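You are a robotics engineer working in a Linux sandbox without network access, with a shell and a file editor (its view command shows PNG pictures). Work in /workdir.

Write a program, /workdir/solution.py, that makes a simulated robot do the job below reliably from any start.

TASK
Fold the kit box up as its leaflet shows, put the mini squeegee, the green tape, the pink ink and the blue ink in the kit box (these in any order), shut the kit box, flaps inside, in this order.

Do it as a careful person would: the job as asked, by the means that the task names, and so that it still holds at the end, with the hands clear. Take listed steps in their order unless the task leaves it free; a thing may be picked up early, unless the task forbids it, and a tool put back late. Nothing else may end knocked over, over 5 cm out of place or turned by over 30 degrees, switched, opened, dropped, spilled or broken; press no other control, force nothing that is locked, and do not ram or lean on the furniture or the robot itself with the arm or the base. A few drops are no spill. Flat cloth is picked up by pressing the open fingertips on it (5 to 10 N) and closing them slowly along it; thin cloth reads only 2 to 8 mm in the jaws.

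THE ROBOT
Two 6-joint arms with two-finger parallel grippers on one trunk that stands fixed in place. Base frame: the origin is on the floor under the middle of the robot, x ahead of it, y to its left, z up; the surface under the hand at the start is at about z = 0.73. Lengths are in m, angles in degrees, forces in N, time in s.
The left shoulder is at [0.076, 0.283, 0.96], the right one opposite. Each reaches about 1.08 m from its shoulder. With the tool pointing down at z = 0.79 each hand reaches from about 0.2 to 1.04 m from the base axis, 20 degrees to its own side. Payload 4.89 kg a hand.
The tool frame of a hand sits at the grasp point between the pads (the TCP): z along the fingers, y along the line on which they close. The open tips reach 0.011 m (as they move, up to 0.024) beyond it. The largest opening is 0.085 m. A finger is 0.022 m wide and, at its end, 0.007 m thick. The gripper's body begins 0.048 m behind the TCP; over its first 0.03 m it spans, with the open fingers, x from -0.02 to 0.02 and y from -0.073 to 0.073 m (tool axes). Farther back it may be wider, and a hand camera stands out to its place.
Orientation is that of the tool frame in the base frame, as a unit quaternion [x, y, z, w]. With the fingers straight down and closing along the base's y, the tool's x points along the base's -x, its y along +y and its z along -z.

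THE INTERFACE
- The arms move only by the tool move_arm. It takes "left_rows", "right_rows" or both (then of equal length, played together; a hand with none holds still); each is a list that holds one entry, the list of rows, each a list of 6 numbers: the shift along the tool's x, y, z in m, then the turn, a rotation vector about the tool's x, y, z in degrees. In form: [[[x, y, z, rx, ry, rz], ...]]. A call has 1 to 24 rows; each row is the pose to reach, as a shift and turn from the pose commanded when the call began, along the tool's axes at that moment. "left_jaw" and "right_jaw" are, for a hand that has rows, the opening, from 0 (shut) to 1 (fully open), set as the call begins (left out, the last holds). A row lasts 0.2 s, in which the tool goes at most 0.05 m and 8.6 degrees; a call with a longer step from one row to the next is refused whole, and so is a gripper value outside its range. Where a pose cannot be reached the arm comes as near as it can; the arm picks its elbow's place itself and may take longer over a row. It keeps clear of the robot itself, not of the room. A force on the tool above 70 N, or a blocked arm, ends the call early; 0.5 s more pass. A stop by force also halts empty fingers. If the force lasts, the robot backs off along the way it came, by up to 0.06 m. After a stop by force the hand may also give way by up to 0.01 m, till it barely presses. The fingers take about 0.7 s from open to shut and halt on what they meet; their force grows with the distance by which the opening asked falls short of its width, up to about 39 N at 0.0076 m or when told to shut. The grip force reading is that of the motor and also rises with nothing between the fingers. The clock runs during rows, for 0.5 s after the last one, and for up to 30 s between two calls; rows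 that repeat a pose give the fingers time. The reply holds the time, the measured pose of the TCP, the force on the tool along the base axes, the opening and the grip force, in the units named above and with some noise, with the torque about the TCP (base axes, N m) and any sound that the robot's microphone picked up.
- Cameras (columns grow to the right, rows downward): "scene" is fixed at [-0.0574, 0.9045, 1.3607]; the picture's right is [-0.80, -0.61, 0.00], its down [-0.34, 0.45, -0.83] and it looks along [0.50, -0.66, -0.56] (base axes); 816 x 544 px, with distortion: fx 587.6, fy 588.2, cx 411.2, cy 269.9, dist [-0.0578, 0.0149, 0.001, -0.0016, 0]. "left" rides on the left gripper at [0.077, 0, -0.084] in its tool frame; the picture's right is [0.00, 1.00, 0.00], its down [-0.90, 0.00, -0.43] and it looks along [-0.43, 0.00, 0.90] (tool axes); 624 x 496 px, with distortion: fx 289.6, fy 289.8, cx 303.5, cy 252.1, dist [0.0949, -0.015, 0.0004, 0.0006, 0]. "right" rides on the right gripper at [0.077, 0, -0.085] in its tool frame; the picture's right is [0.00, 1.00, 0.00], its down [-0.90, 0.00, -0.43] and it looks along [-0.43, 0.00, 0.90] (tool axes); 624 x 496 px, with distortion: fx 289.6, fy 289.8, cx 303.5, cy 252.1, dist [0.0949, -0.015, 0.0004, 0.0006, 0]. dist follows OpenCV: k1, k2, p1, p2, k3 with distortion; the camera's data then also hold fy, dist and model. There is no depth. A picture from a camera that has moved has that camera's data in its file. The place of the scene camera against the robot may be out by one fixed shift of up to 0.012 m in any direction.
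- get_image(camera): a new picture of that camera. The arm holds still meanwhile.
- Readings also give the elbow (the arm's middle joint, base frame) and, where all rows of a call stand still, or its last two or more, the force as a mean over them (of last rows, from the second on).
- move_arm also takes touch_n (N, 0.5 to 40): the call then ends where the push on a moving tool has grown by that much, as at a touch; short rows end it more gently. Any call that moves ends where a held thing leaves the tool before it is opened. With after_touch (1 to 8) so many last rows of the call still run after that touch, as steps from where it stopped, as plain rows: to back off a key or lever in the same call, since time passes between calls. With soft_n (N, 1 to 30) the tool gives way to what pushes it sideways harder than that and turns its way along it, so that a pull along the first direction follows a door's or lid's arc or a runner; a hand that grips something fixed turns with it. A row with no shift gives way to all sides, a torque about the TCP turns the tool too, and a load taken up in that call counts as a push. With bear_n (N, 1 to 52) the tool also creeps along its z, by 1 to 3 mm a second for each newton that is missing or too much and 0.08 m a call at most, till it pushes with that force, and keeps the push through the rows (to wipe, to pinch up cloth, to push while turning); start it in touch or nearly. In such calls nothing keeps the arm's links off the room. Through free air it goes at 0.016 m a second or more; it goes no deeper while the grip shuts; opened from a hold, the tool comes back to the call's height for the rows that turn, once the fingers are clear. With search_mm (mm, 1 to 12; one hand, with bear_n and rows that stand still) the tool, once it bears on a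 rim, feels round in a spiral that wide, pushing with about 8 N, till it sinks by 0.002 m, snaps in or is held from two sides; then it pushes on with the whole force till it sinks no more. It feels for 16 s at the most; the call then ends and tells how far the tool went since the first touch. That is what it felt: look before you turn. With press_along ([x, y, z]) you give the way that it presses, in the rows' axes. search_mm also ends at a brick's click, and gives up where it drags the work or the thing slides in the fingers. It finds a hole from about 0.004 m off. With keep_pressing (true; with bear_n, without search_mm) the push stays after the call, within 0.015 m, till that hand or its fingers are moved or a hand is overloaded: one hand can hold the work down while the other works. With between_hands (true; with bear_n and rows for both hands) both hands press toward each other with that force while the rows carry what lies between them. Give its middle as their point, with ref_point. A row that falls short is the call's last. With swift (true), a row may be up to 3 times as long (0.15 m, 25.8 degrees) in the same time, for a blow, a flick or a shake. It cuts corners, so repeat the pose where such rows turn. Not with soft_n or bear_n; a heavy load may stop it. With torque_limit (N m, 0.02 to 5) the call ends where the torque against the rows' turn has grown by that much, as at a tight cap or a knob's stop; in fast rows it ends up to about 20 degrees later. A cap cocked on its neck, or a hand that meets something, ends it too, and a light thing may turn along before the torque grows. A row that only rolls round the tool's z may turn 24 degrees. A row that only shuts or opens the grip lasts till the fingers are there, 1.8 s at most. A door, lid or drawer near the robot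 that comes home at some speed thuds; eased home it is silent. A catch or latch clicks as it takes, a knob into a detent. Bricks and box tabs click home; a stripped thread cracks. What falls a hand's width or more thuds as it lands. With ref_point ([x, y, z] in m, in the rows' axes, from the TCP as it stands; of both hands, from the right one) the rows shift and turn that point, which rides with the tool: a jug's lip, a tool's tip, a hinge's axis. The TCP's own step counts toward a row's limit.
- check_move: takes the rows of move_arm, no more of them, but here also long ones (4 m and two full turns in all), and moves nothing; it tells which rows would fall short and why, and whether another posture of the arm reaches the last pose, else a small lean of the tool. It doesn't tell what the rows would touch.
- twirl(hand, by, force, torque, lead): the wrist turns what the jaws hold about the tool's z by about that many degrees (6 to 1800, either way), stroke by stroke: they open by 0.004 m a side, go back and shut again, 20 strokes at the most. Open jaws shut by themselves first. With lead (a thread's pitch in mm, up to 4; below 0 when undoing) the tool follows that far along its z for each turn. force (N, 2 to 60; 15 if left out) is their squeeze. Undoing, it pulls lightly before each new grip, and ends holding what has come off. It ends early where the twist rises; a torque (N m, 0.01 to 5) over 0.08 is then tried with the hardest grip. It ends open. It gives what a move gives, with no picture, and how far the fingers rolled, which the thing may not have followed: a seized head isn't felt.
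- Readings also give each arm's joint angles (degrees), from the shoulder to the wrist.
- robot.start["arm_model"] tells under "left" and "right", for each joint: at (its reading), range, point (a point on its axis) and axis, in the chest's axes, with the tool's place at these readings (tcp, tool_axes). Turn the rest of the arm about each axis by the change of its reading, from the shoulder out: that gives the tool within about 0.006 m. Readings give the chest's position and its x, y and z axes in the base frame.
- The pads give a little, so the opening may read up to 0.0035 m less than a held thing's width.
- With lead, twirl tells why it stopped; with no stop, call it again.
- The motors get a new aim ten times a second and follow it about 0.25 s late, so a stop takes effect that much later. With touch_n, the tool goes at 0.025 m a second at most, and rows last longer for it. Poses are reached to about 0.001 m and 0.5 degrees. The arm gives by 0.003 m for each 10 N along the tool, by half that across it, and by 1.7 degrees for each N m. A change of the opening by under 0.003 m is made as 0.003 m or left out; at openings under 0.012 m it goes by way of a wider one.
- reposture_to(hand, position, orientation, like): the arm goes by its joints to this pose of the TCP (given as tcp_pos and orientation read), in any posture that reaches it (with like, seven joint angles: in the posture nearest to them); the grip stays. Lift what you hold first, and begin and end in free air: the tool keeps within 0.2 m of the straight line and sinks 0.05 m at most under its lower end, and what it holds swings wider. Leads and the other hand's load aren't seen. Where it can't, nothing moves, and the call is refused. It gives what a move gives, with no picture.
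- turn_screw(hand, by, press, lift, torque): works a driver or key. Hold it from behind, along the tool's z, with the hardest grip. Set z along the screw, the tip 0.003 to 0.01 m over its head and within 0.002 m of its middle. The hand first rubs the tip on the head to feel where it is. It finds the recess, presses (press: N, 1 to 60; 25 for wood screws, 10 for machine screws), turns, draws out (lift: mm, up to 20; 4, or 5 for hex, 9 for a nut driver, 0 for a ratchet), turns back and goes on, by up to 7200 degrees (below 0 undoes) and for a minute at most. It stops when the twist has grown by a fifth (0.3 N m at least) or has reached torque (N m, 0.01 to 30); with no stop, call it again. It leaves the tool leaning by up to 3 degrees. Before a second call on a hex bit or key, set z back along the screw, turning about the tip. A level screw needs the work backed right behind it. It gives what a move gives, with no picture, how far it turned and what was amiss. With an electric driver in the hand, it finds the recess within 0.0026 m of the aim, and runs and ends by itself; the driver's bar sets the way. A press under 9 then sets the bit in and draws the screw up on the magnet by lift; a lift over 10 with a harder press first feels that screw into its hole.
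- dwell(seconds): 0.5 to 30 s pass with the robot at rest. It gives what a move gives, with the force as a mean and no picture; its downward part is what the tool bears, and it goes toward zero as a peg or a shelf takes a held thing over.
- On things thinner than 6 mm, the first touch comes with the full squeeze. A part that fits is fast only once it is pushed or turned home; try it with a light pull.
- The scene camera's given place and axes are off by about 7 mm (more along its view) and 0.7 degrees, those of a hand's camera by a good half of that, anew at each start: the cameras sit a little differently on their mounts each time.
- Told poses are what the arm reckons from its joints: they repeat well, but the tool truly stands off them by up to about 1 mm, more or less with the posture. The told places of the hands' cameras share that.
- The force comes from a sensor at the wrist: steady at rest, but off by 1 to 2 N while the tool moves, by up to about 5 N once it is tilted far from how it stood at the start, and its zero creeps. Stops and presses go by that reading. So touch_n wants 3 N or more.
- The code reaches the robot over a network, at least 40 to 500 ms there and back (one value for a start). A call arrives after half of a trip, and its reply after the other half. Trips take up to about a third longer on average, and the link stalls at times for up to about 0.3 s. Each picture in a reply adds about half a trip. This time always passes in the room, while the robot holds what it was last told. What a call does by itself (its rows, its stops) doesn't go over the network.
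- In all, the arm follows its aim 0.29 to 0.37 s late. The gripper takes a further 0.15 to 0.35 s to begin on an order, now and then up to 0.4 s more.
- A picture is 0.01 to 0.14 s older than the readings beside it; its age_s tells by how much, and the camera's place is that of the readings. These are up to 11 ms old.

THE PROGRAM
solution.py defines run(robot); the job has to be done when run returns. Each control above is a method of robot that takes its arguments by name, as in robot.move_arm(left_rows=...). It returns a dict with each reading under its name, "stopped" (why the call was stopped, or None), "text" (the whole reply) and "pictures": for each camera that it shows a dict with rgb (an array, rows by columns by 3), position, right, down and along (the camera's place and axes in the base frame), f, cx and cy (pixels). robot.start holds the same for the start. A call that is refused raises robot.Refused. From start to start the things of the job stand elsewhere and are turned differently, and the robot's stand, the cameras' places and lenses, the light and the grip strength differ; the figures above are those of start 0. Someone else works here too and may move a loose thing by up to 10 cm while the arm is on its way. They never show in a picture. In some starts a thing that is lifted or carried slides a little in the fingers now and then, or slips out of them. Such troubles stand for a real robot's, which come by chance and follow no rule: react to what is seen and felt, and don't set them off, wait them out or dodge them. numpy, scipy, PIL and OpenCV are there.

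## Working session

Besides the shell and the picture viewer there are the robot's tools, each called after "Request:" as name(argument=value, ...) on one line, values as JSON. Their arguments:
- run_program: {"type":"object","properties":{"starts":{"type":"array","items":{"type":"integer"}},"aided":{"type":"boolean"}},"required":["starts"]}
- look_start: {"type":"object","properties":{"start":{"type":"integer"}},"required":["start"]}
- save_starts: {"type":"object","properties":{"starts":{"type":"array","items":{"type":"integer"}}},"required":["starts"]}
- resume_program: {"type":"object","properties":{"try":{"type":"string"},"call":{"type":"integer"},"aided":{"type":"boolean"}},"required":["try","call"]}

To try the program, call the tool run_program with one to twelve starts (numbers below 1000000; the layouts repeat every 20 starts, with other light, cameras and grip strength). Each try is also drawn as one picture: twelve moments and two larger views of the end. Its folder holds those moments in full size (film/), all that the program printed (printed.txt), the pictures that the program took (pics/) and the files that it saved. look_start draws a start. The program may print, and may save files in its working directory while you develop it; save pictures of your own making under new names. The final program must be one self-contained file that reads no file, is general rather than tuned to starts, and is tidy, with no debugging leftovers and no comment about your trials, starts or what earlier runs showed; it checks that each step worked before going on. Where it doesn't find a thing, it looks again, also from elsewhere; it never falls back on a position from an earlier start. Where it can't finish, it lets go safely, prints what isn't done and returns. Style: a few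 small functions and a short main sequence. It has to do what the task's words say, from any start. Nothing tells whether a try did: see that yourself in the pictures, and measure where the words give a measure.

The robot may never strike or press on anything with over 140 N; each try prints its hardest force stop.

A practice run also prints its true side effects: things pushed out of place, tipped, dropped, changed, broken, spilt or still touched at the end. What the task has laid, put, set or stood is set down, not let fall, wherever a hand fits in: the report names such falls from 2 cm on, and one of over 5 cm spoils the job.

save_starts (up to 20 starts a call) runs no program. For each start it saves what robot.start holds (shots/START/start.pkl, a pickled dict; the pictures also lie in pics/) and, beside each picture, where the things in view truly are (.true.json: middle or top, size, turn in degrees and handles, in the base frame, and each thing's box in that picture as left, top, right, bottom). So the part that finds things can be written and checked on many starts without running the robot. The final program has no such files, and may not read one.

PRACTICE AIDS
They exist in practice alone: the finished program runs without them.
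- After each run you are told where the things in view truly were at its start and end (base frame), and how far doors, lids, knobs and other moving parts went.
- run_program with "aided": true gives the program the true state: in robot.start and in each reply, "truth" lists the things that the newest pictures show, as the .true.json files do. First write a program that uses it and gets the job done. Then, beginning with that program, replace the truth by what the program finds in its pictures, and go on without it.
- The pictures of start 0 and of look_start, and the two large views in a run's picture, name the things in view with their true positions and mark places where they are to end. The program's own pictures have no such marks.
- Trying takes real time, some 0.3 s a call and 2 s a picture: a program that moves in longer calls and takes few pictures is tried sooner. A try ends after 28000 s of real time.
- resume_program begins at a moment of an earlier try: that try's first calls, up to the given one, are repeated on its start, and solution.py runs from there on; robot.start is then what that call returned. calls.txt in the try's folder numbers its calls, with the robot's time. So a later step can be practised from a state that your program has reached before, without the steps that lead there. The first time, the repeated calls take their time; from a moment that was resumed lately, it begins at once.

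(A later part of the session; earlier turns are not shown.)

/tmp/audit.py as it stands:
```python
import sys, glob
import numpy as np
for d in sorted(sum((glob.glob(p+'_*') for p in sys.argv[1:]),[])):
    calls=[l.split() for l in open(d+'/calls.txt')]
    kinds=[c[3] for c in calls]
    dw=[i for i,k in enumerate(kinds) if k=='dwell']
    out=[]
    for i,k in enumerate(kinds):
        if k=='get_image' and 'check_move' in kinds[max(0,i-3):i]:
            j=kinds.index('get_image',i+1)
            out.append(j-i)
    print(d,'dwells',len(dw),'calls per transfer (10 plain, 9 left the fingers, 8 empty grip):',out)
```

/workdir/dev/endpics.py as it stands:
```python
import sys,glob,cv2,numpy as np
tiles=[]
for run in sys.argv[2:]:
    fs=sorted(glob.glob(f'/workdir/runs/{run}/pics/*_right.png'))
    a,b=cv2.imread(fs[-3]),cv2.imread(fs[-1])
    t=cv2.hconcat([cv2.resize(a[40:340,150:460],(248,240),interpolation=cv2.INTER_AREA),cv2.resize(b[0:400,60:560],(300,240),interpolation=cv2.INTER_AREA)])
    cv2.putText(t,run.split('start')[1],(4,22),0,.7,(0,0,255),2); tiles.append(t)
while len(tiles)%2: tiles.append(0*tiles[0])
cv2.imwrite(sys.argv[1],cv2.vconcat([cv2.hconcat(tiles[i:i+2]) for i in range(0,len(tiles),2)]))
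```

View /tmp/e117a.png

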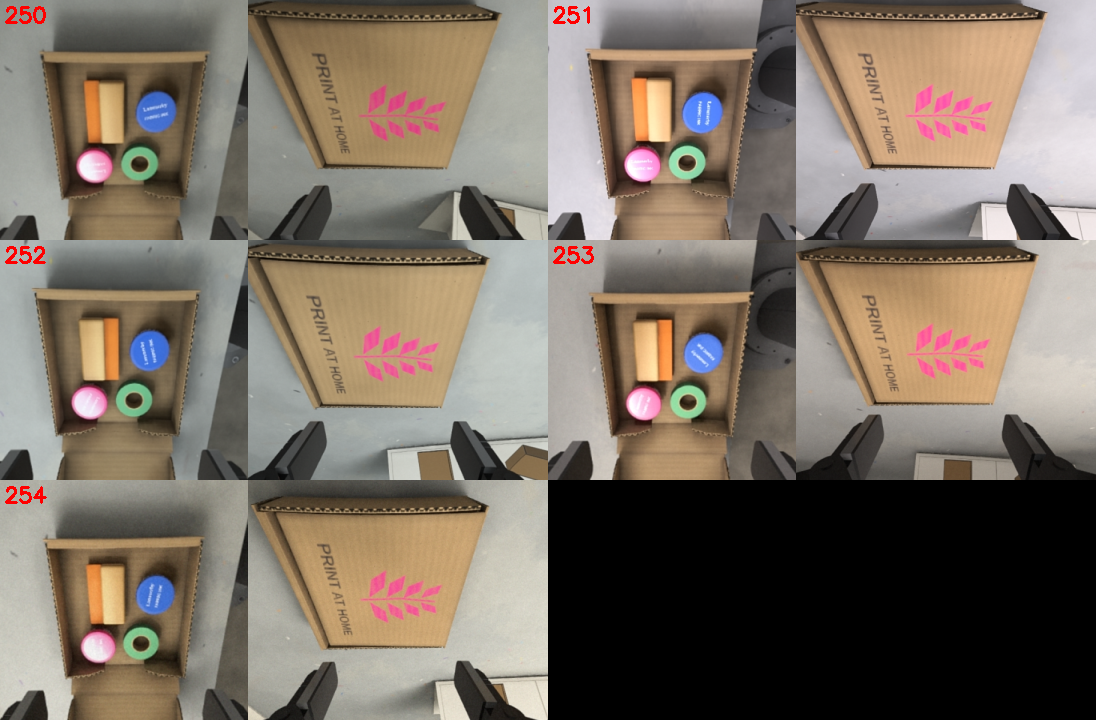

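View /tmp/e117b.png

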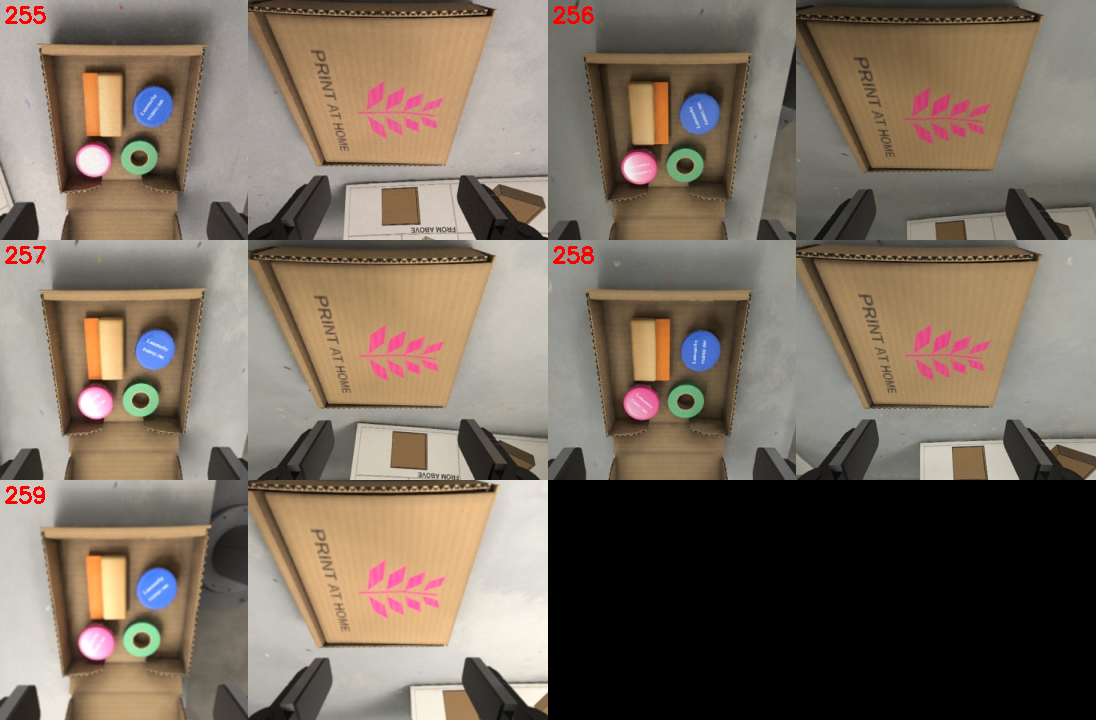

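Request:
run_program(starts=[260,261,262,263,264,265,266,267,268,269], aided=false)

```text
start 260: the program ran to its end; ended at 794 s after 386 calls; force stops 0; side effects: none; picture: runs/118_start260/film.png
truly, at the start (base frame, m): kit box middle [0.509, 0.303, 0.731], turned 7.0 degrees; mini squeegee middle [0.4, 0.052, 0.739], turned 3.0 degrees; kit box inside top [0.509, 0.305, 0.733], turned 7.0 degrees; green tape middle [0.333, -0.276, 0.739], turned -151.0 degrees; pink ink middle [0.477, -0.145, 0.744], turned 95.0 degrees; blue ink middle [0.64, -0.037, 0.744], turned 37.0 degrees; kit box right side middle [0.619, 0.317, 0.731], turned to 0.0 degrees (shut 90.0, open 0.0); kit box back wall middle [0.495, 0.418, 0.731], turned to -0.0 degrees (shut 90.0, open 0.0); kit box front wall middle [0.524, 0.188, 0.731], turned to -0.0 degrees (shut 90.0, open 0.0); kit box left side middle [0.4, 0.289, 0.731], turned to 0.0 degrees (shut 90.0, open 0.0); kit box right back ear middle [0.604, 0.431, 0.731], turned to 0.0 degrees (shut 90.0, open 0.0); kit box right front ear middle [0.634, 0.2, 0.731], turned to -0.0 degrees (shut 90.0, open 0.0); kit box wall top middle [0.528, 0.161, 0.731], turned to -0.0 degrees (shut 90.0, open 0.0); kit box left back ear middle [0.385, 0.403, 0.731], turned to 0.0 degrees (shut 90.0, open 0.0); kit box inner wall middle [0.531, 0.134, 0.731], turned to 0.0 degrees (shut 90.0, open 0.0); box leaflet middle [0.789, 0.256, 0.863], turned -94.0 degrees
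truly, at the end (base frame, m): kit box middle [0.398, 0.027, 0.731], turned 0.0 degrees; mini squeegee middle [0.422, 0.004, 0.742], turned 90.0 degrees; kit box inside top [0.398, 0.029, 0.733], turned 0.0 degrees; pink ink middle [0.435, 0.074, 0.747], turned 109.0 degrees; blue ink middle [0.358, 0.002, 0.747], turned 142.0 degrees; kit box lid middle [0.398, 0.034, 0.777], turned to 94.4 degrees (shut 90.0, open 0.0); kit box wall top middle [0.398, -0.061, 0.78], turned to 85.7 degrees (shut 90.0, open 0.0); kit box left lid wing middle [0.318, 0.032, 0.758], turned to 93.8 degrees (shut 90.0, open 0.0); kit box back wall middle [0.399, 0.12, 0.756], turned to 87.5 degrees (shut 90.0, open 0.0); kit box left side middle [0.312, 0.028, 0.756], turned to 91.2 degrees (shut 90.0, open 0.0); kit box right lid wing middle [0.48, 0.031, 0.758], turned to 90.1 degrees (shut 90.0, open 0.0); kit box left back ear middle [0.34, 0.116, 0.755], turned to 89.5 degrees (shut 90.0, open 0.0); kit box right side middle [0.485, 0.026, 0.756], turned to 90.7 degrees (shut 90.0, open 0.0); kit box right back ear middle [0.458, 0.115, 0.755], turned to 89.5 degrees (shut 90.0, open 0.0); kit box inner wall middle [0.398, -0.058, 0.756], turned to 93.9 degrees (shut 90.0, open 0.0); kit box lid flap middle [0.398, -0.053, 0.754], turned to 84.9 degrees (shut 90.0, open 0.0)
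truly, parts that move: kit box right side turns from 90 (shut) to 0 (open) degrees: 0 at the start, 0 to 141.5 on the way, 90.7 at the end; kit box back wall turns from 90 (shut) to 0 (open) degrees: -0 at the start, -2.3 to 87.5 on the way, 87.5 at the end; kit box front wall turns from 90 (shut) to 0 (open) degrees: -0 at the start, -0.1 to 91.1 on the way, 89.4 at the end; kit box left side turns from 90 (shut) to 0 (open) degrees: 0 at the start, 0 to 141.2 on the way, 91.2 at the end; kit box right back ear turns from 90 (shut) to 0 (open) degrees: 0 at the start, -14.4 to 163.1 on the way, 89.5 at the end; kit box right front ear turns from 90 (shut) to 0 (open) degrees: -0 at the start, -14.4 to 159.2 on the way, 89.6 at the end; kit box wall top turns from 90 (shut) to 0 (open) degrees: -0 at the start, -0.2 to 92.1 on the way, 85.7 at the end; kit box left back ear turns from 90 (shut) to 0 (open) degrees: 0 at the start, -13.9 to 162.3 on the way, 89.5 at the end
The kit box is folded, packed and shut.

start 261: the program ran to its end; ended at 766 s after 371 calls; force stops 0; side effects: none; picture: runs/118_start261/film.png
truly, at the start (base frame, m): kit box middle [0.319, 0.099, 0.731], turned -1.0 degrees; mini squeegee middle [0.568, -0.101, 0.739], turned 3.0 degrees; kit box inside top [0.319, 0.101, 0.733], turned -1.0 degrees; green tape middle [0.467, -0.246, 0.739], turned -12.0 degrees; pink ink middle [0.384, -0.263, 0.744], turned -50.0 degrees; blue ink middle [0.348, -0.146, 0.744], turned -158.0 degrees; box leaflet middle [0.683, 0.251, 0.863], turned -87.0 degrees; letter i block middle [0.505, -0.35, 0.742], turned -110.0 degrees; letter p block middle [0.395, -0.355, 0.742], turned -78.0 degrees; type leaflet middle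 [0.714, -0.61, 0.863], turned -90.0 degrees; kit box right back ear middle [0.431, 0.213, 0.731], turned to 0.0 degrees (shut 90.0, open 0.0); kit box right side middle [0.43, 0.097, 0.731], turned to 0.0 degrees (shut 90.0, open 0.0); kit box right lid wing middle [0.423, 0.327, 0.731], turned to 0.0 degrees (shut 90.0, open 0.0); kit box right front ear middle [0.428, -0.02, 0.731], turned to -0.0 degrees (shut 90.0, open 0.0); kit box back wall middle [0.321, 0.215, 0.731], turned to -0.0 degrees (shut 90.0, open 0.0); kit box lid middle [0.322, 0.325, 0.731], turned to 0.0 degrees (shut 90.0, open 0.0)
truly, at the end (base frame, m): kit box middle [0.398, 0.026, 0.731], turned 0.0 degrees; mini squeegee middle [0.424, 0.003, 0.742], turned 90.0 degrees; kit box inside top [0.398, 0.028, 0.733], turned 0.0 degrees; green tape middle [0.376, 0.074, 0.742], turned 3.0 degrees; pink ink middle [0.441, 0.072, 0.747], turned -35.0 degrees; blue ink middle [0.359, 0.0, 0.747], turned -129.0 degrees; kit box lid middle [0.398, 0.033, 0.776], turned to 94.5 degrees (shut 90.0, open 0.0); kit box wall top middle [0.398, -0.063, 0.78], turned to 86.2 degrees (shut 90.0, open 0.0); kit box left lid wing middle [0.318, 0.031, 0.757], turned to 93.9 degrees (shut 90.0, open 0.0); kit box back wall middle [0.399, 0.118, 0.756], turned to 87.6 degrees (shut 90.0, open 0.0); kit box left side middle [0.312, 0.026, 0.756], turned to 91.2 degrees (shut 90.0, open 0.0); kit box right lid wing middle [0.48, 0.03, 0.757], turned to 90.4 degrees (shut 90.0, open 0.0); kit box left back ear middle [0.34, 0.114, 0.755], turned to 90.7 degrees (shut 90.0, open 0.0); kit box right side middle [0.484, 0.025, 0.756], turned to 91.2 degrees (shut 90.0, open 0.0); kit box right back ear middle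 [0.458, 0.113, 0.755], turned to 90.6 degrees (shut 90.0, open 0.0); kit box inner wall middle [0.398, -0.059, 0.756], turned to 93.5 degrees (shut 90.0, open 0.0)
truly, parts that move: kit box right back ear turns from 90 (shut) to 0 (open) degrees: 0 at the start, -13 to 165.5 on the way, 90.6 at the end; kit box right side turns from 90 (shut) to 0 (open) degrees: 0 at the start, 0 to 140.8 on the way, 91.2 at the end; kit box right lid wing turns from 90 (shut) to 0 (open) degrees: 0 at the start, 0 to 159.1 on the way, 90.4 at the end; kit box right front ear turns from 90 (shut) to 0 (open) degrees: -0 at the start, -13 to 159 on the way, 89.6 at the end; kit box back wall turns from 90 (shut) to 0 (open) degrees: -0 at the start, -2.2 to 87.6 on the way, 87.6 at the end; kit box lid turns from 90 (shut) to 0 (open) degrees: 0 at the start, -1.5 to 94.6 on the way, 94.5 at the end; kit box lid flap turns from 90 (shut) to 0 (open) degrees: 0 at the start, -0.1 to 107.1 on the way, 84.4 at the end; kit box left back ear turns from 90 (shut) to 0 (open) degrees: 0 at the start, -13.7 to 161 on the way, 90.7 at the end
The kit box is folded, packed and shut.

start 262: the program ran to its end; ended at 825 s after 388 calls; force stops 0; side effects: none; picture: runs/118_start262/film.png
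truly, at the start (base frame, m): kit box middle [0.511, 0.113, 0.731], turned -7.0 degrees; mini squeegee middle [0.566, -0.229, 0.739], turned -43.0 degrees; kit box inside top [0.511, 0.114, 0.733], turned -7.0 degrees; green tape middle [0.467, -0.24, 0.739], turned -103.0 degrees; pink ink middle [0.553, -0.32, 0.744], turned -2.0 degrees; blue ink middle [0.384, -0.219, 0.744], turned -11.0 degrees; box leaflet middle [0.827, 0.088, 0.863], turned -77.0 degrees; kit box right side middle [0.62, 0.099, 0.731], turned to 0.0 degrees (shut 90.0, open 0.0); kit box right back ear middle [0.635, 0.213, 0.731], turned to 0.0 degrees (shut 90.0, open 0.0); kit box right front ear middle [0.606, -0.018, 0.731], turned to -0.0 degrees (shut 90.0, open 0.0); kit box back wall middle [0.525, 0.227, 0.731], turned to -0.0 degrees (shut 90.0, open 0.0); kit box front wall middle [0.496, -0.002, 0.731], turned to -0.0 degrees (shut 90.0, open 0.0); kit box right lid wing middle [0.639, 0.328, 0.731], turned to 0.0 degrees (shut 90.0, open 0.0); kit box wall top middle [0.493, -0.029, 0.731], turned to -0.0 degrees (shut 90.0, open 0.0); letter p block middle [0.495, -0.455, 0.742], turned -78.0 degrees; kit box inner wall middle [0.49, -0.056, 0.731], turned to 0.0 degrees (shut 90.0, open 0.0)
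truly, at the end (base frame, m): kit box middle [0.399, 0.025, 0.731], turned 0.0 degrees; mini squeegee middle [0.423, 0.002, 0.742], turned -90.0 degrees; kit box inside top [0.399, 0.027, 0.733], turned 0.0 degrees; green tape middle [0.374, 0.072, 0.742], turned -74.0 degrees; blue ink middle [0.358, -0.002, 0.747], turned 19.0 degrees; kit box lid middle [0.399, 0.032, 0.776], turned to 94.5 degrees (shut 90.0, open 0.0); kit box wall top middle [0.399, -0.063, 0.78], turned to 85.2 degrees (shut 90.0, open 0.0); kit box left lid wing middle [0.318, 0.03, 0.757], turned to 93.6 degrees (shut 90.0, open 0.0); kit box back wall middle [0.4, 0.118, 0.756], turned to 87.6 degrees (shut 90.0, open 0.0); kit box left side middle [0.313, 0.026, 0.756], turned to 90.7 degrees (shut 90.0, open 0.0); kit box left back ear middle [0.341, 0.113, 0.755], turned to 90.5 degrees (shut 90.0, open 0.0); kit box right lid wing middle [0.481, 0.029, 0.757], turned to 90.4 degrees (shut 90.0, open 0.0); kit box right side middle [0.486, 0.025, 0.756], turned to 90.2 degrees (shut 90.0, open 0.0); kit box right back ear middle [0.459, 0.113, 0.755], turned to 90.4 degrees (shut 90.0, open 0.0); kit box inner wall middle [0.399, -0.06, 0.756], turned to 94.5 degrees (shut 90.0, open 0.0); kit box lid flap middle [0.399, -0.055, 0.753], turned to 84.5 degrees (shut 90.0, open 0.0)
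truly, parts that move: kit box right side turns from 90 (shut) to 0 (open) degrees: 0 at the start, 0 to 141.8 on the way, 90.2 at the end; kit box right back ear turns from 90 (shut) to 0 (open) degrees: 0 at the start, -15.5 to 161.5 on the way, 90.4 at the end; kit box right front ear turns from 90 (shut) to 0 (open) degrees: -0 at the start, -15.6 to 158.6 on the way, 89.6 at the end; kit box back wall turns from 90 (shut) to 0 (open) degrees: -0 at the start, -1.5 to 87.6 on the way, 87.6 at the end; kit box front wall turns from 90 (shut) to 0 (open) degrees: -0 at the start, -0.1 to 91.3 on the way, 89.5 at the end; kit box right lid wing turns from 90 (shut) to 0 (open) degrees: 0 at the start, 0 to 157.6 on the way, 90.4 at the end; kit box wall top turns from 90 (shut) to 0 (open) degrees: -0 at the start, -0 to 91.1 on the way, 85.2 at the end; kit box inner wall turns from 90 (shut) to 0 (open) degrees: 0 at the start, 0 to 147.6 on the way, 94.5 at the end
The kit box is folded, packed and shut.

start 263: the program ran to its end; ended at 810 s after 400 calls; force stops 0; side effects: none; picture: runs/118_start263/film.png
truly, at the start (base frame, m): kit box middle [0.437, 0.188, 0.731], turned -19.0 degrees; mini squeegee middle [0.564, -0.048, 0.739], turned 64.0 degrees; kit box inside top [0.437, 0.19, 0.733], turned -19.0 degrees; green tape middle [0.438, -0.178, 0.739], turned 157.0 degrees; pink ink middle [0.269, -0.033, 0.744], turned 142.0 degrees; blue ink middle [0.276, -0.203, 0.744], turned -75.0 degrees; kit box right lid wing middle [0.607, 0.372, 0.731], turned to 0.0 degrees (shut 90.0, open 0.0); box leaflet middle [0.745, 0.13, 0.863], turned -87.0 degrees; kit box right back ear middle [0.579, 0.261, 0.731], turned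 to 0.0 degrees (shut 90.0, open 0.0); kit box lid middle [0.511, 0.402, 0.731], turned to 0.0 degrees (shut 90.0, open 0.0); letter i block middle [0.505, -0.35, 0.742], turned -110.0 degrees; kit box lid flap middle [0.545, 0.502, 0.731], turned to 0.0 degrees (shut 90.0, open 0.0); kit box back wall middle [0.475, 0.297, 0.731], turned to -0.0 degrees (shut 90.0, open 0.0); kit box right front ear middle [0.503, 0.041, 0.731], turned to -0.0 degrees (shut 90.0, open 0.0); kit box right side middle [0.541, 0.152, 0.731], turned to 0.0 degrees (shut 90.0, open 0.0); kit box left lid wing middle [0.417, 0.438, 0.731], turned to 0.0 degrees (shut 90.0, open 0.0)
truly, at the end (base frame, m): kit box middle [0.396, 0.027, 0.731], turned 0.0 degrees; mini squeegee middle [0.42, 0.002, 0.742], turned 89.0 degrees; kit box inside top [0.396, 0.029, 0.733], turned 0.0 degrees; green tape middle [0.371, 0.074, 0.742], turned -175.0 degrees; blue ink middle [0.356, 0.001, 0.747], turned -46.0 degrees; kit box lid middle [0.396, 0.034, 0.777], turned to 93.9 degrees (shut 90.0, open 0.0); kit box wall top middle [0.396, -0.062, 0.78], turned to 86.0 degrees (shut 90.0, open 0.0); kit box left lid wing middle [0.316, 0.032, 0.759], turned to 93.5 degrees (shut 90.0, open 0.0); kit box back wall middle [0.397, 0.12, 0.756], turned to 87.5 degrees (shut 90.0, open 0.0); kit box left side middle [0.31, 0.027, 0.756], turned to 91.2 degrees (shut 90.0, open 0.0); kit box right lid wing middle [0.478, 0.031, 0.759], turned to 90.2 degrees (shut 90.0, open 0.0); kit box left back ear middle [0.338, 0.115, 0.755], turned to 90.5 degrees (shut 90.0, open 0.0); kit box right side middle [0.482, 0.026, 0.756], turned to 91.3 degrees (shut 90.0, open 0.0); kit box lid flap middle [0.396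, -0.053, 0.756], turned to 85.6 degrees (shut 90.0, open 0.0); kit box right back ear middle [0.456, 0.115, 0.755], turned to 90.5 degrees (shut 90.0, open 0.0); kit box inner wall middle [0.396, -0.058, 0.756], turned to 93.3 degrees (shut 90.0, open 0.0)
truly, parts that move: kit box right lid wing turns from 90 (shut) to 0 (open) degrees: 0 at the start, 0 to 161.3 on the way, 90.2 at the end; kit box right back ear turns from 90 (shut) to 0 (open) degrees: 0 at the start, -14.8 to 162.5 on the way, 90.5 at the end; kit box lid turns from 90 (shut) to 0 (open) degrees: 0 at the start, -1.3 to 94 on the way, 93.9 at the end; kit box lid flap turns from 90 (shut) to 0 (open) degrees: 0 at the start, 0 to 103.6 on the way, 85.6 at the end; kit box back wall turns from 90 (shut) to 0 (open) degrees: -0 at the start, -2.2 to 87.5 on the way, 87.5 at the end; kit box right front ear turns from 90 (shut) to 0 (open) degrees: -0 at the start, -14.8 to 155.6 on the way, 89.6 at the end; kit box right side turns from 90 (shut) to 0 (open) degrees: 0 at the start, 0 to 141.7 on the way, 91.3 at the end; kit box left lid wing turns from 90 (shut) to 0 (open) degrees: 0 at the start, 0 to 159.7 on the way, 93.5 at the end
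The kit box is folded, packed and shut.

start 264: the program ran to its end; ended at 818 s after 414 calls; force stops 0; side effects: none; picture: runs/118_start264/film.png
truly, at the start (base frame, m): kit box middle [0.348, 0.256, 0.731], turned -15.0 degrees; mini squeegee middle [0.532, -0.14, 0.739], turned 151.0 degrees; kit box inside top [0.348, 0.257, 0.733], turned -15.0 degrees; green tape middle [0.368, -0.152, 0.739], turned -158.0 degrees; pink ink middle [0.325, -0.046, 0.744], turned -28.0 degrees; blue ink middle [0.443, -0.026, 0.744], turned 99.0 degrees; box leaflet middle [0.673, 0.261, 0.863], turned -93.0 degrees; kit box right back ear middle [0.483, 0.339, 0.731], turned to 0.0 degrees (shut 90.0, open 0.0); kit box right lid wing middle [0.503, 0.452, 0.731], turned to 0.0 degrees (shut 90.0, open 0.0); letter i block middle [0.505, -0.3, 0.742], turned -110.0 degrees; letter p block middle [0.395, -0.305, 0.742], turned -78.0 degrees; kit box right side middle [0.455, 0.228, 0.731], turned to 0.0 degrees (shut 90.0, open 0.0); kit box lid middle [0.405, 0.474, 0.731], turned to 0.0 degrees (shut 90.0, open 0.0); kit box back wall middle [0.377, 0.368, 0.731], turned to -0.0 degrees (shut 90.0, open 0.0); kit box right front ear middle [0.425, 0.114, 0.731], turned to -0.0 degrees (shut 90.0, open 0.0); kit box lid flap middle [0.431, 0.577, 0.731], turned to 0.0 degrees (shut 90.0, open 0.0)
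truly, at the end (base frame, m): kit box middle [0.398, 0.026, 0.731], turned 0.0 degrees; mini squeegee middle [0.421, 0.002, 0.742], turned -90.0 degrees; kit box inside top [0.398, 0.027, 0.733], turned 0.0 degrees; green tape middle [0.375, 0.072, 0.742], turned -130.0 degrees; pink ink middle [0.435, 0.072, 0.747], turned 2.0 degrees; blue ink middle [0.359, 0.0, 0.747], turned 146.0 degrees; kit box lid middle [0.398, 0.033, 0.777], turned to 94.0 degrees (shut 90.0, open 0.0); kit box wall top middle [0.397, -0.063, 0.78], turned to 84.3 degrees (shut 90.0, open 0.0); kit box left lid wing middle [0.317, 0.03, 0.758], turned to 93.1 degrees (shut 90.0, open 0.0); kit box back wall middle [0.398, 0.118, 0.756], turned to 87.5 degrees (shut 90.0, open 0.0); kit box left side middle [0.312, 0.026, 0.756], turned to 91.2 degrees (shut 90.0, open 0.0); kit box right lid wing middle [0.48, 0.03, 0.758], turned to 89.9 degrees (shut 90.0, open 0.0); kit box left back ear middle [0.339, 0.114, 0.755], turned to 89.5 degrees (shut 90.0, open 0.0); kit box right side middle [0.484, 0.025, 0.756], turned to 91.2 degrees (shut 90.0, open 0.0); kit box right back ear middle [0.457, 0.114, 0.755], turned to 89.5 degrees (shut 90.0, open 0.0); kit box lid flap middle [0.397, -0.054, 0.755], turned to 85.6 degrees (shut 90.0, open 0.0)
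truly, parts that move: kit box right back ear turns from 90 (shut) to 0 (open) degrees: 0 at the start, -14 to 164.4 on the way, 89.5 at the end; kit box right lid wing turns from 90 (shut) to 0 (open) degrees: 0 at the start, 0 to 159.9 on the way, 89.9 at the end; kit box right side turns from 90 (shut) to 0 (open) degrees: 0 at the start, 0 to 141.3 on the way, 91.2 at the end; kit box lid turns from 90 (shut) to 0 (open) degrees: 0 at the start, -1.3 to 94.1 on the way, 94 at the end; kit box back wall turns from 90 (shut) to 0 (open) degrees: -0 at the start, -1.9 to 87.5 on the way, 87.5 at the end; kit box right front ear turns from 90 (shut) to 0 (open) degrees: -0 at the start, -14 to 158.9 on the way, 89.6 at the end; kit box lid flap turns from 90 (shut) to 0 (open) degrees: 0 at the start, -0.1 to 105.4 on the way, 85.6 at the end; kit box left lid wing turns from 90 (shut) to 0 (open) degrees: 0 at the start, 0 to 159.4 on the way, 93.1 at the end
The kit box is folded, packed and shut.

start 265: the program ran to its end; ended at 804 s after 368 calls; force stops 0; side effects: none; picture: runs/118_start265/film.png
truly, at the start (base frame, m): kit box middle [0.399, 0.189, 0.731], turned 13.0 degrees; mini squeegee middle [0.629, -0.044, 0.739], turned 59.0 degrees; kit box inside top [0.398, 0.191, 0.733], turned 13.0 degrees; green tape middle [0.413, -0.08, 0.739], turned -153.0 degrees; pink ink middle [0.545, -0.213, 0.744], turned 178.0 degrees; blue ink middle [0.408, -0.182, 0.744], turned -2.0 degrees; box leaflet middle [0.784, 0.273, 0.863], turned -103.0 degrees; letter i block middle [0.555, -0.3, 0.742], turned -110.0 degrees; kit box right side middle [0.507, 0.214, 0.731], turned to 0.0 degrees (shut 90.0, open 0.0); kit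 box right front ear middle [0.533, 0.1, 0.731], turned to -0.0 degrees (shut 90.0, open 0.0); kit box right back ear middle [0.481, 0.326, 0.731], turned to 0.0 degrees (shut 90.0, open 0.0); letter p block middle [0.445, -0.305, 0.742], turned -78.0 degrees; kit box front wall middle [0.425, 0.076, 0.731], turned to -0.0 degrees (shut 90.0, open 0.0); kit box wall top middle [0.431, 0.05, 0.731], turned to -0.0 degrees (shut 90.0, open 0.0); kit box back wall middle [0.373, 0.302, 0.731], turned to -0.0 degrees (shut 90.0, open 0.0); kit box inner wall middle [0.437, 0.024, 0.731], turned to 0.0 degrees (shut 90.0, open 0.0)
truly, at the end (base frame, m): kit box middle [0.398, 0.027, 0.731], turned -1.0 degrees; mini squeegee middle [0.422, 0.003, 0.742], turned 89.0 degrees; kit box inside top [0.398, 0.029, 0.733], turned -1.0 degrees; kit box lid middle [0.398, 0.034, 0.777], turned to 94.2 degrees (shut 90.0, open 0.0); kit box wall top middle [0.397, -0.061, 0.78], turned to 84.5 degrees (shut 90.0, open 0.0); kit box left lid wing middle [0.317, 0.032, 0.758], turned to 92.9 degrees (shut 90.0, open 0.0); kit box back wall middle [0.399, 0.12, 0.756], turned to 87.5 degrees (shut 90.0, open 0.0); kit box left side middle [0.312, 0.028, 0.756], turned to 91.2 degrees (shut 90.0, open 0.0); kit box right lid wing middle [0.48, 0.031, 0.758], turned to 90.2 degrees (shut 90.0, open 0.0); kit box left back ear middle [0.34, 0.116, 0.755], turned to 89.5 degrees (shut 90.0, open 0.0); kit box right side middle [0.484, 0.026, 0.756], turned to 91.2 degrees (shut 90.0, open 0.0); kit box right back ear middle [0.458, 0.115, 0.755], turned to 89.5 degrees (shut 90.0, open 0.0); kit box inner wall middle [0.398, -0.058, 0.757], turned to 95.2 degrees (shut 90.0, open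 0.0); kit box lid flap middle [0.398, -0.053, 0.755], turned to 84.8 degrees (shut 90.0, open 0.0); kit box front wall middle [0.397, -0.065, 0.756], turned to 89.5 degrees (shut 90.0, open 0.0); kit box left front ear middle [0.341, -0.061, 0.755], turned to 89.6 degrees (shut 90.0, open 0.0)
truly, parts that move: kit box right side turns from 90 (shut) to 0 (open) degrees: 0 at the start, 0 to 140.9 on the way, 91.2 at the end; kit box right front ear turns from 90 (shut) to 0 (open) degrees: -0 at the start, -13.3 to 159 on the way, 89.6 at the end; kit box right back ear turns from 90 (shut) to 0 (open) degrees: 0 at the start, -13.3 to 165.6 on the way, 89.5 at the end; kit box front wall turns from 90 (shut) to 0 (open) degrees: -0 at the start, -0.1 to 90.8 on the way, 89.5 at the end; kit box wall top turns from 90 (shut) to 0 (open) degrees: -0 at the start, -0 to 91.1 on the way, 84.5 at the end; kit box back wall turns from 90 (shut) to 0 (open) degrees: -0 at the start, -1.9 to 87.5 on the way, 87.5 at the end; kit box inner wall turns from 90 (shut) to 0 (open) degrees: 0 at the start, 0 to 147.9 on the way, 95.2 at the end; kit box right lid wing turns from 90 (shut) to 0 (open) degrees: 0 at the start, 0 to 159.9 on the way, 90.2 at the end
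The kit box is folded, packed and shut.

start 266: the program ran to its end; ended at 966 s after 403 calls; force stops 0; side effects: none; picture: runs/118_start266/film.png
truly, at the start (base frame, m): kit box middle [0.483, 0.152, 0.731], turned -12.0 degrees; mini squeegee middle [0.351, -0.18, 0.739], turned 89.0 degrees; kit box inside top [0.483, 0.153, 0.733], turned -12.0 degrees; green tape middle [0.308, -0.063, 0.739], turned -10.0 degrees; pink ink middle [0.57, -0.193, 0.744], turned -43.0 degrees; blue ink middle [0.384, -0.081, 0.744], turned -11.0 degrees; box leaflet middle [0.806, 0.105, 0.863], turned -93.0 degrees; kit box right back ear middle [0.615, 0.242, 0.731], turned to 0.0 degrees (shut 90.0, open 0.0); kit box right side middle [0.591, 0.129, 0.731], turned to 0.0 degrees (shut 90.0, open 0.0); kit box right lid wing middle [0.629, 0.355, 0.731], turned to 0.0 degrees (shut 90.0, open 0.0); kit box back wall middle [0.507, 0.265, 0.731], turned to -0.0 degrees (shut 90.0, open 0.0); type leaflet middle [0.764, -0.61, 0.863], turned -90.0 degrees; letter i block middle [0.555, -0.35, 0.742], turned -110.0 degrees; kit box lid middle [0.529, 0.373, 0.731], turned to 0.0 degrees (shut 90.0, open 0.0); kit box right front ear middle [0.567, 0.014, 0.731], turned to -0.0 degrees (shut 90.0, open 0.0); kit box front wall middle [0.459, 0.038, 0.731], turned to -0.0 degrees (shut 90.0, open 0.0)
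truly, at the end (base frame, m): kit box middle [0.399, 0.028, 0.731], turned 0.0 degrees; mini squeegee middle [0.423, 0.003, 0.742], turned 90.0 degrees; kit box inside top [0.399, 0.029, 0.733], turned 0.0 degrees; green tape middle [0.375, 0.074, 0.742], turned 18.0 degrees; pink ink middle [0.439, 0.074, 0.747], turned 31.0 degrees; blue ink middle [0.358, 0.002, 0.747], turned 19.0 degrees; kit box lid middle [0.399, 0.035, 0.777], turned to 94.3 degrees (shut 90.0, open 0.0); kit box wall top middle [0.398, -0.061, 0.78], turned to 85.0 degrees (shut 90.0, open 0.0); kit box left lid wing middle [0.318, 0.033, 0.758], turned to 93.8 degrees (shut 90.0, open 0.0); kit box back wall middle [0.399, 0.12, 0.756], turned to 87.5 degrees (shut 90.0, open 0.0); kit box left side middle [0.312, 0.028, 0.756], turned to 90.2 degrees (shut 90.0, open 0.0); kit box left back ear middle [0.34, 0.116, 0.755], turned to 89.4 degrees (shut 90.0, open 0.0); kit box right lid wing middle [0.48, 0.031, 0.758], turned to 90.4 degrees (shut 90.0, open 0.0); kit box right back ear middle [0.459, 0.116, 0.756], turned to 89.4 degrees (shut 90.0, open 0.0); kit box right side middle [0.485, 0.027, 0.756], turned to 89.5 degrees (shut 90.0, open 0.0); kit box inner wall middle [0.398, -0.057, 0.756], turned to 94.4 degrees (shut 90.0, open 0.0)
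truly, parts that move: kit box right back ear turns from 90 (shut) to 0 (open) degrees: 0 at the start, -12.3 to 162.1 on the way, 89.4 at the end; kit box right side turns from 90 (shut) to 0 (open) degrees: 0 at the start, 0 to 140.4 on the way, 89.5 at the end; kit box right lid wing turns from 90 (shut) to 0 (open) degrees: 0 at the start, 0 to 158.1 on the way, 90.4 at the end; kit box back wall turns from 90 (shut) to 0 (open) degrees: -0 at the start, -2 to 87.5 on the way, 87.5 at the end; kit box lid turns from 90 (shut) to 0 (open) degrees: 0 at the start, -1.4 to 94.3 on the way, 94.3 at the end; kit box right front ear turns from 90 (shut) to 0 (open) degrees: -0 at the start, -12.3 to 157.4 on the way, 89.6 at the end; kit box front wall turns from 90 (shut) to 0 (open) degrees: -0 at the start, -0.1 to 91.6 on the way, 89.4 at the end; kit box lid flap turns from 90 (shut) to 0 (open) degrees: 0 at the start, 0 to 109.4 on the way, 85 at the end
The kit box is folded, packed and shut.

start 267: the program ran to its end; ended at 821 s after 387 calls; force stops 0; side effects: none; picture: runs/118_start267/film.png
truly, at the start (base frame, m): kit box middle [0.388, 0.268, 0.731], turned 16.0 degrees; mini squeegee middle [0.646, 0.089, 0.739], turned 174.0 degrees; kit box inside top [0.388, 0.27, 0.733], turned 16.0 degrees; green tape middle [0.589, -0.102, 0.739], turned -109.0 degrees; pink ink middle [0.389, -0.011, 0.744], turned 143.0 degrees; blue ink middle [0.353, -0.14, 0.744], turned 52.0 degrees; box leaflet middle [0.714, 0.391, 0.863], turned -87.0 degrees; kit box right side middle [0.495, 0.298, 0.731], turned to 0.0 degrees (shut 90.0, open 0.0); kit box right back ear middle [0.464, 0.409, 0.731], turned to 0.0 degrees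 (shut 90.0, open 0.0); kit box right front ear middle [0.526, 0.185, 0.731], turned to -0.0 degrees (shut 90.0, open 0.0); letter i block middle [0.555, -0.25, 0.742], turned -110.0 degrees; kit box back wall middle [0.357, 0.38, 0.731], turned to -0.0 degrees (shut 90.0, open 0.0); kit box right lid wing middle [0.424, 0.516, 0.731], turned to 0.0 degrees (shut 90.0, open 0.0); kit box front wall middle [0.42, 0.157, 0.731], turned to -0.0 degrees (shut 90.0, open 0.0); kit box inner wall middle [0.434, 0.105, 0.731], turned to 0.0 degrees (shut 90.0, open 0.0); letter p block middle [0.445, -0.255, 0.742], turned -78.0 degrees
truly, at the end (base frame, m): kit box middle [0.398, 0.026, 0.731], turned -1.0 degrees; mini squeegee middle [0.422, 0.002, 0.742], turned -91.0 degrees; kit box inside top [0.398, 0.028, 0.733], turned -1.0 degrees; green tape middle [0.375, 0.073, 0.742], turned -109.0 degrees; pink ink middle [0.442, 0.071, 0.747], turned 171.0 degrees; blue ink middle [0.357, 0.0, 0.747], turned 81.0 degrees; kit box lid middle [0.398, 0.034, 0.778], turned to 93.5 degrees (shut 90.0, open 0.0); kit box wall top middle [0.397, -0.062, 0.78], turned to 85.6 degrees (shut 90.0, open 0.0); kit box left lid wing middle [0.317, 0.032, 0.759], turned to 93.5 degrees (shut 90.0, open 0.0); kit box back wall middle [0.4, 0.119, 0.756], turned to 87.5 degrees (shut 90.0, open 0.0); kit box left side middle [0.312, 0.028, 0.756], turned to 91.2 degrees (shut 90.0, open 0.0); kit box right lid wing middle [0.48, 0.029, 0.759], turned to 90.4 degrees (shut 90.0, open 0.0); kit box left back ear middle [0.341, 0.116, 0.755], turned to 89.8 degrees (shut 90.0, open 0.0); kit box lid flap middle [0.397, -0.054, 0.757], turned to 85.9 degrees (shut 90.0, open 0.0); kit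 box right side middle [0.484, 0.025, 0.756], turned to 91.3 degrees (shut 90.0, open 0.0); kit box right back ear middle [0.459, 0.114, 0.755], turned to 90.3 degrees (shut 90.0, open 0.0)
truly, parts that move: kit box right side turns from 90 (shut) to 0 (open) degrees: 0 at the start, 0 to 141.2 on the way, 91.3 at the end; kit box right back ear turns from 90 (shut) to 0 (open) degrees: 0 at the start, -13.9 to 164.4 on the way, 90.3 at the end; kit box right front ear turns from 90 (shut) to 0 (open) degrees: -0 at the start, -13.9 to 157.4 on the way, 89.6 at the end; kit box back wall turns from 90 (shut) to 0 (open) degrees: -0 at the start, -2.3 to 87.5 on the way, 87.5 at the end; kit box right lid wing turns from 90 (shut) to 0 (open) degrees: 0 at the start, 0 to 159.1 on the way, 90.4 at the end; kit box front wall turns from 90 (shut) to 0 (open) degrees: -0 at the start, -0.1 to 91 on the way, 89.4 at the end; kit box inner wall turns from 90 (shut) to 0 (open) degrees: 0 at the start, 0 to 148.1 on the way, 93.7 at the end; kit box wall top turns from 90 (shut) to 0 (open) degrees: -0 at the start, -0.2 to 92 on the way, 85.6 at the end
The kit box is folded, packed and shut.

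start 268: the program ran to its end; ended at 843 s after 396 calls; force stops 0; side effects: none; picture: runs/118_start268/film.png
truly, at the start (base frame, m): kit box middle [0.406, 0.047, 0.731], turned 1.0 degrees; mini squeegee middle [0.58, -0.188, 0.739], turned 145.0 degrees; kit box inside top [0.406, 0.048, 0.733], turned 1.0 degrees; green tape middle [0.316, -0.204, 0.739], turned -81.0 degrees; pink ink middle [0.404, -0.224, 0.744], turned 80.0 degrees; blue ink middle [0.243, -0.025, 0.744], turned -103.0 degrees; box leaflet middle [0.724, 0.136, 0.863], turned -85.0 degrees; type leaflet middle [0.714, -0.66, 0.863], turned -90.0 degrees; letter i block middle [0.505, -0.4, 0.742], turned -110.0 degrees; kit box right back ear middle [0.515, 0.164, 0.731], turned to 0.0 degrees (shut 90.0, open 0.0); kit box right side middle [0.517, 0.049, 0.731], turned to 0.0 degrees (shut 90.0, open 0.0); kit box back wall middle [0.404, 0.162, 0.731], turned to -0.0 degrees (shut 90.0, open 0.0); kit box right lid wing middle [0.503, 0.278, 0.731], turned to 0.0 degrees (shut 90.0, open 0.0); kit box right front ear middle [0.519, -0.069, 0.731], turned to -0.0 degrees (shut 90.0, open 0.0); letter p block middle [0.395, -0.405, 0.742], turned -78.0 degrees; kit box lid middle [0.402, 0.273, 0.731], turned to 0.0 degrees (shut 90.0, open 0.0)
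truly, at the end (base frame, m): kit box middle [0.397, 0.027, 0.731], turned 0.0 degrees; mini squeegee middle [0.421, 0.003, 0.742], turned 90.0 degrees; kit box inside top [0.397, 0.029, 0.733], turned 0.0 degrees; green tape middle [0.374, 0.075, 0.742], turned -51.0 degrees; pink ink middle [0.437, 0.075, 0.747], turned 110.0 degrees; blue ink middle [0.354, 0.001, 0.747], turned -9.0 degrees; kit box lid middle [0.397, 0.034, 0.776], turned to 94.6 degrees (shut 90.0, open 0.0); kit box wall top middle [0.397, -0.061, 0.78], turned to 83.9 degrees (shut 90.0, open 0.0); kit box left lid wing middle [0.317, 0.032, 0.757], turned to 94.2 degrees (shut 90.0, open 0.0); kit box back wall middle [0.397, 0.12, 0.756], turned to 87.5 degrees (shut 90.0, open 0.0); kit box left side middle [0.311, 0.027, 0.756], turned to 91.2 degrees (shut 90.0, open 0.0); kit box left back ear middle [0.338, 0.116, 0.755], turned to 89.5 degrees (shut 90.0, open 0.0); kit box right lid wing middle [0.479, 0.031, 0.757], turned to 90.1 degrees (shut 90.0, open 0.0); kit box right side middle [0.483, 0.027, 0.756], turned to 91.2 degrees (shut 90.0, open 0.0); kit box right back ear middle [0.456, 0.115, 0.755], turned to 89.6 degrees (shut 90.0, open 0.0); kit box inner wall middle [0.397, -0.058, 0.757], turned to 95.4 degrees (shut 90.0, open 0.0)
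truly, parts that move: kit box right back ear turns from 90 (shut) to 0 (open) degrees: 0 at the start, -13.7 to 164.4 on the way, 89.6 at the end; kit box right side turns from 90 (shut) to 0 (open) degrees: 0 at the start, 0 to 141.1 on the way, 91.2 at the end; kit box back wall turns from 90 (shut) to 0 (open) degrees: -0 at the start, -1.7 to 87.5 on the way, 87.5 at the end; kit box right lid wing turns from 90 (shut) to 0 (open) degrees: 0 at the start, 0 to 159 on the way, 90.1 at the end; kit box right front ear turns from 90 (shut) to 0 (open) degrees: -0 at the start, -13.7 to 158.1 on the way, 89.6 at the end; kit box lid turns from 90 (shut) to 0 (open) degrees: 0 at the start, -1.3 to 94.6 on the way, 94.6 at the end; kit box lid flap turns from 90 (shut) to 0 (open) degrees: 0 at the start, -0.1 to 109.4 on the way, 84.9 at the end; kit box left back ear turns from 90 (shut) to 0 (open) degrees: 0 at the start, -17.6 to 162 on the way, 89.5 at the end
The kit box is folded, packed and shut.

start 269: the program ran to its end; ended at 783 s after 364 calls; force stops 0; side effects: none; picture: runs/118_start269/film.png
truly, at the start (base frame, m): kit box middle [0.474, 0.107, 0.731], turned -29.0 degrees; mini squeegee middle [0.585, -0.179, 0.739], turned -146.0 degrees; kit box inside top [0.474, 0.109, 0.733], turned -29.0 degrees; green tape middle [0.414, -0.168, 0.739], turned 115.0 degrees; pink ink middle [0.607, -0.353, 0.744], turned -147.0 degrees; blue ink middle [0.435, -0.333, 0.744], turned 115.0 degrees; letter p block middle [0.495, -0.455, 0.742], turned -78.0 degrees; letter i block middle [0.605, -0.45, 0.742], turned -110.0 degrees; kit box right side middle [0.571, 0.055, 0.731], turned to 0.0 degrees (shut 90.0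, open 0.0); kit box right back ear middle [0.626, 0.156, 0.731], turned to 0.0 degrees (shut 90.0, open 0.0); kit box back wall middle [0.529, 0.209, 0.731], turned to -0.0 degrees (shut 90.0, open 0.0); kit box right front ear middle [0.515, -0.049, 0.731], turned to -0.0 degrees (shut 90.0, open 0.0); kit box front wall middle [0.418, 0.006, 0.731], turned to -0.0 degrees (shut 90.0, open 0.0); kit box wall top middle [0.405, -0.018, 0.731], turned to -0.0 degrees (shut 90.0, open 0.0); box leaflet middle [0.84, 0.039, 0.863], turned -94.0 degrees; kit box left side middle [0.376, 0.16, 0.731], turned to 0.0 degrees (shut 90.0, open 0.0)
truly, at the end (base frame, m): kit box middle [0.399, 0.027, 0.731], turned 0.0 degrees; mini squeegee middle [0.422, 0.003, 0.742], turned -90.0 degrees; kit box inside top [0.399, 0.029, 0.733], turned 0.0 degrees; green tape middle [0.375, 0.074, 0.742], turned 144.0 degrees; kit box lid middle [0.399, 0.034, 0.777], turned to 94.0 degrees (shut 90.0, open 0.0); kit box wall top middle [0.398, -0.062, 0.78], turned to 85.6 degrees (shut 90.0, open 0.0); kit box left lid wing middle [0.318, 0.032, 0.759], turned to 93.0 degrees (shut 90.0, open 0.0); kit box back wall middle [0.399, 0.12, 0.756], turned to 87.5 degrees (shut 90.0, open 0.0); kit box left side middle [0.313, 0.027, 0.756], turned to 91.2 degrees (shut 90.0, open 0.0); kit box right lid wing middle [0.481, 0.031, 0.758], turned to 90.1 degrees (shut 90.0, open 0.0); kit box left back ear middle [0.34, 0.116, 0.755], turned to 89.5 degrees (shut 90.0, open 0.0); kit box right side middle [0.485, 0.027, 0.756], turned to 90.2 degrees (shut 90.0, open 0.0); kit box right back ear middle [0.459, 0.115, 0.755], turned to 89.4 degrees (shut 90.0, open 0.0); kit box lid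 flap middle [0.398, -0.053, 0.756], turned to 85.4 degrees (shut 90.0, open 0.0); kit box inner wall middle [0.398, -0.058, 0.756], turned to 93.8 degrees (shut 90.0, open 0.0); kit box front wall middle [0.398, -0.065, 0.756], turned to 89.4 degrees (shut 90.0, open 0.0)
truly, parts that move: kit box right side turns from 90 (shut) to 0 (open) degrees: 0 at the start, 0 to 141.2 on the way, 90.2 at the end; kit box right back ear turns from 90 (shut) to 0 (open) degrees: 0 at the start, -13.9 to 163.5 on the way, 89.4 at the end; kit box back wall turns from 90 (shut) to 0 (open) degrees: -0 at the start, -1.8 to 87.5 on the way, 87.5 at the end; kit box right front ear turns from 90 (shut) to 0 (open) degrees: -0 at the start, -13.9 to 157.1 on the way, 89.6 at the end; kit box front wall turns from 90 (shut) to 0 (open) degrees: -0 at the start, -0.1 to 91.5 on the way, 89.4 at the end; kit box wall top turns from 90 (shut) to 0 (open) degrees: -0 at the start, -0.2 to 91.8 on the way, 85.6 at the end; kit box left side turns from 90 (shut) to 0 (open) degrees: 0 at the start, -0.5 to 140.3 on the way, 91.2 at the end; kit box left lid wing turns from 90 (shut) to 0 (open) degrees: 0 at the start, 0 to 159.5 on the way, 93 at the end
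The kit box is folded, packed and shut.
```

```bash
cd /workdir; cmp solution.py dev/final_v4.py && echo same; cd runs; python3 /tmp/audit.py 118; cd ../dev; python3 endpics.py /tmp/e118a.png ../runs/118_start26{0,1,2,3,4}; python3 endpics.py /tmp/e118b.png ../runs/118_start26{5,6,7,8,9}
```

```text
same
118_start260 dwells 14 calls per transfer (10 plain, 9 left the fingers, 8 empty grip): [10, 10, 10, 10, 10]
118_start261 dwells 14 calls per transfer (10 plain, 9 left the fingers, 8 empty grip): [10, 10, 10, 10, 10]
118_start262 dwells 14 calls per transfer (10 plain, 9 left the fingers, 8 empty grip): [10, 6, 10, 10, 10]
118_start263 dwells 14 calls per transfer (10 plain, 9 left the fingers, 8 empty grip): [10, 10, 8, 10, 10, 10, 10]
118_start264 dwells 14 calls per transfer (10 plain, 9 left the fingers, 8 empty grip): [10, 8, 10, 10, 10, 10, 10, 10]
118_start265 dwells 14 calls per transfer (10 plain, 9 left the fingers, 8 empty grip): [10, 10, 10, 10, 10]
118_start266 dwells 14 calls per transfer (10 plain, 9 left the fingers, 8 empty grip): [10, 10, 10, 10, 10, 10]
118_start267 dwells 14 calls per transfer (10 plain, 9 left the fingers, 8 empty grip): [10, 10, 10, 10, 10, 10]
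118_start268 dwells 14 calls per transfer (10 plain, 9 left the fingers, 8 empty grip): [6, 10, 10, 10, 10, 9, 10]
118_start269 dwells 14 calls per transfer (10 plain, 9 left the fingers, 8 empty grip): [10, 10, 10, 10]
```

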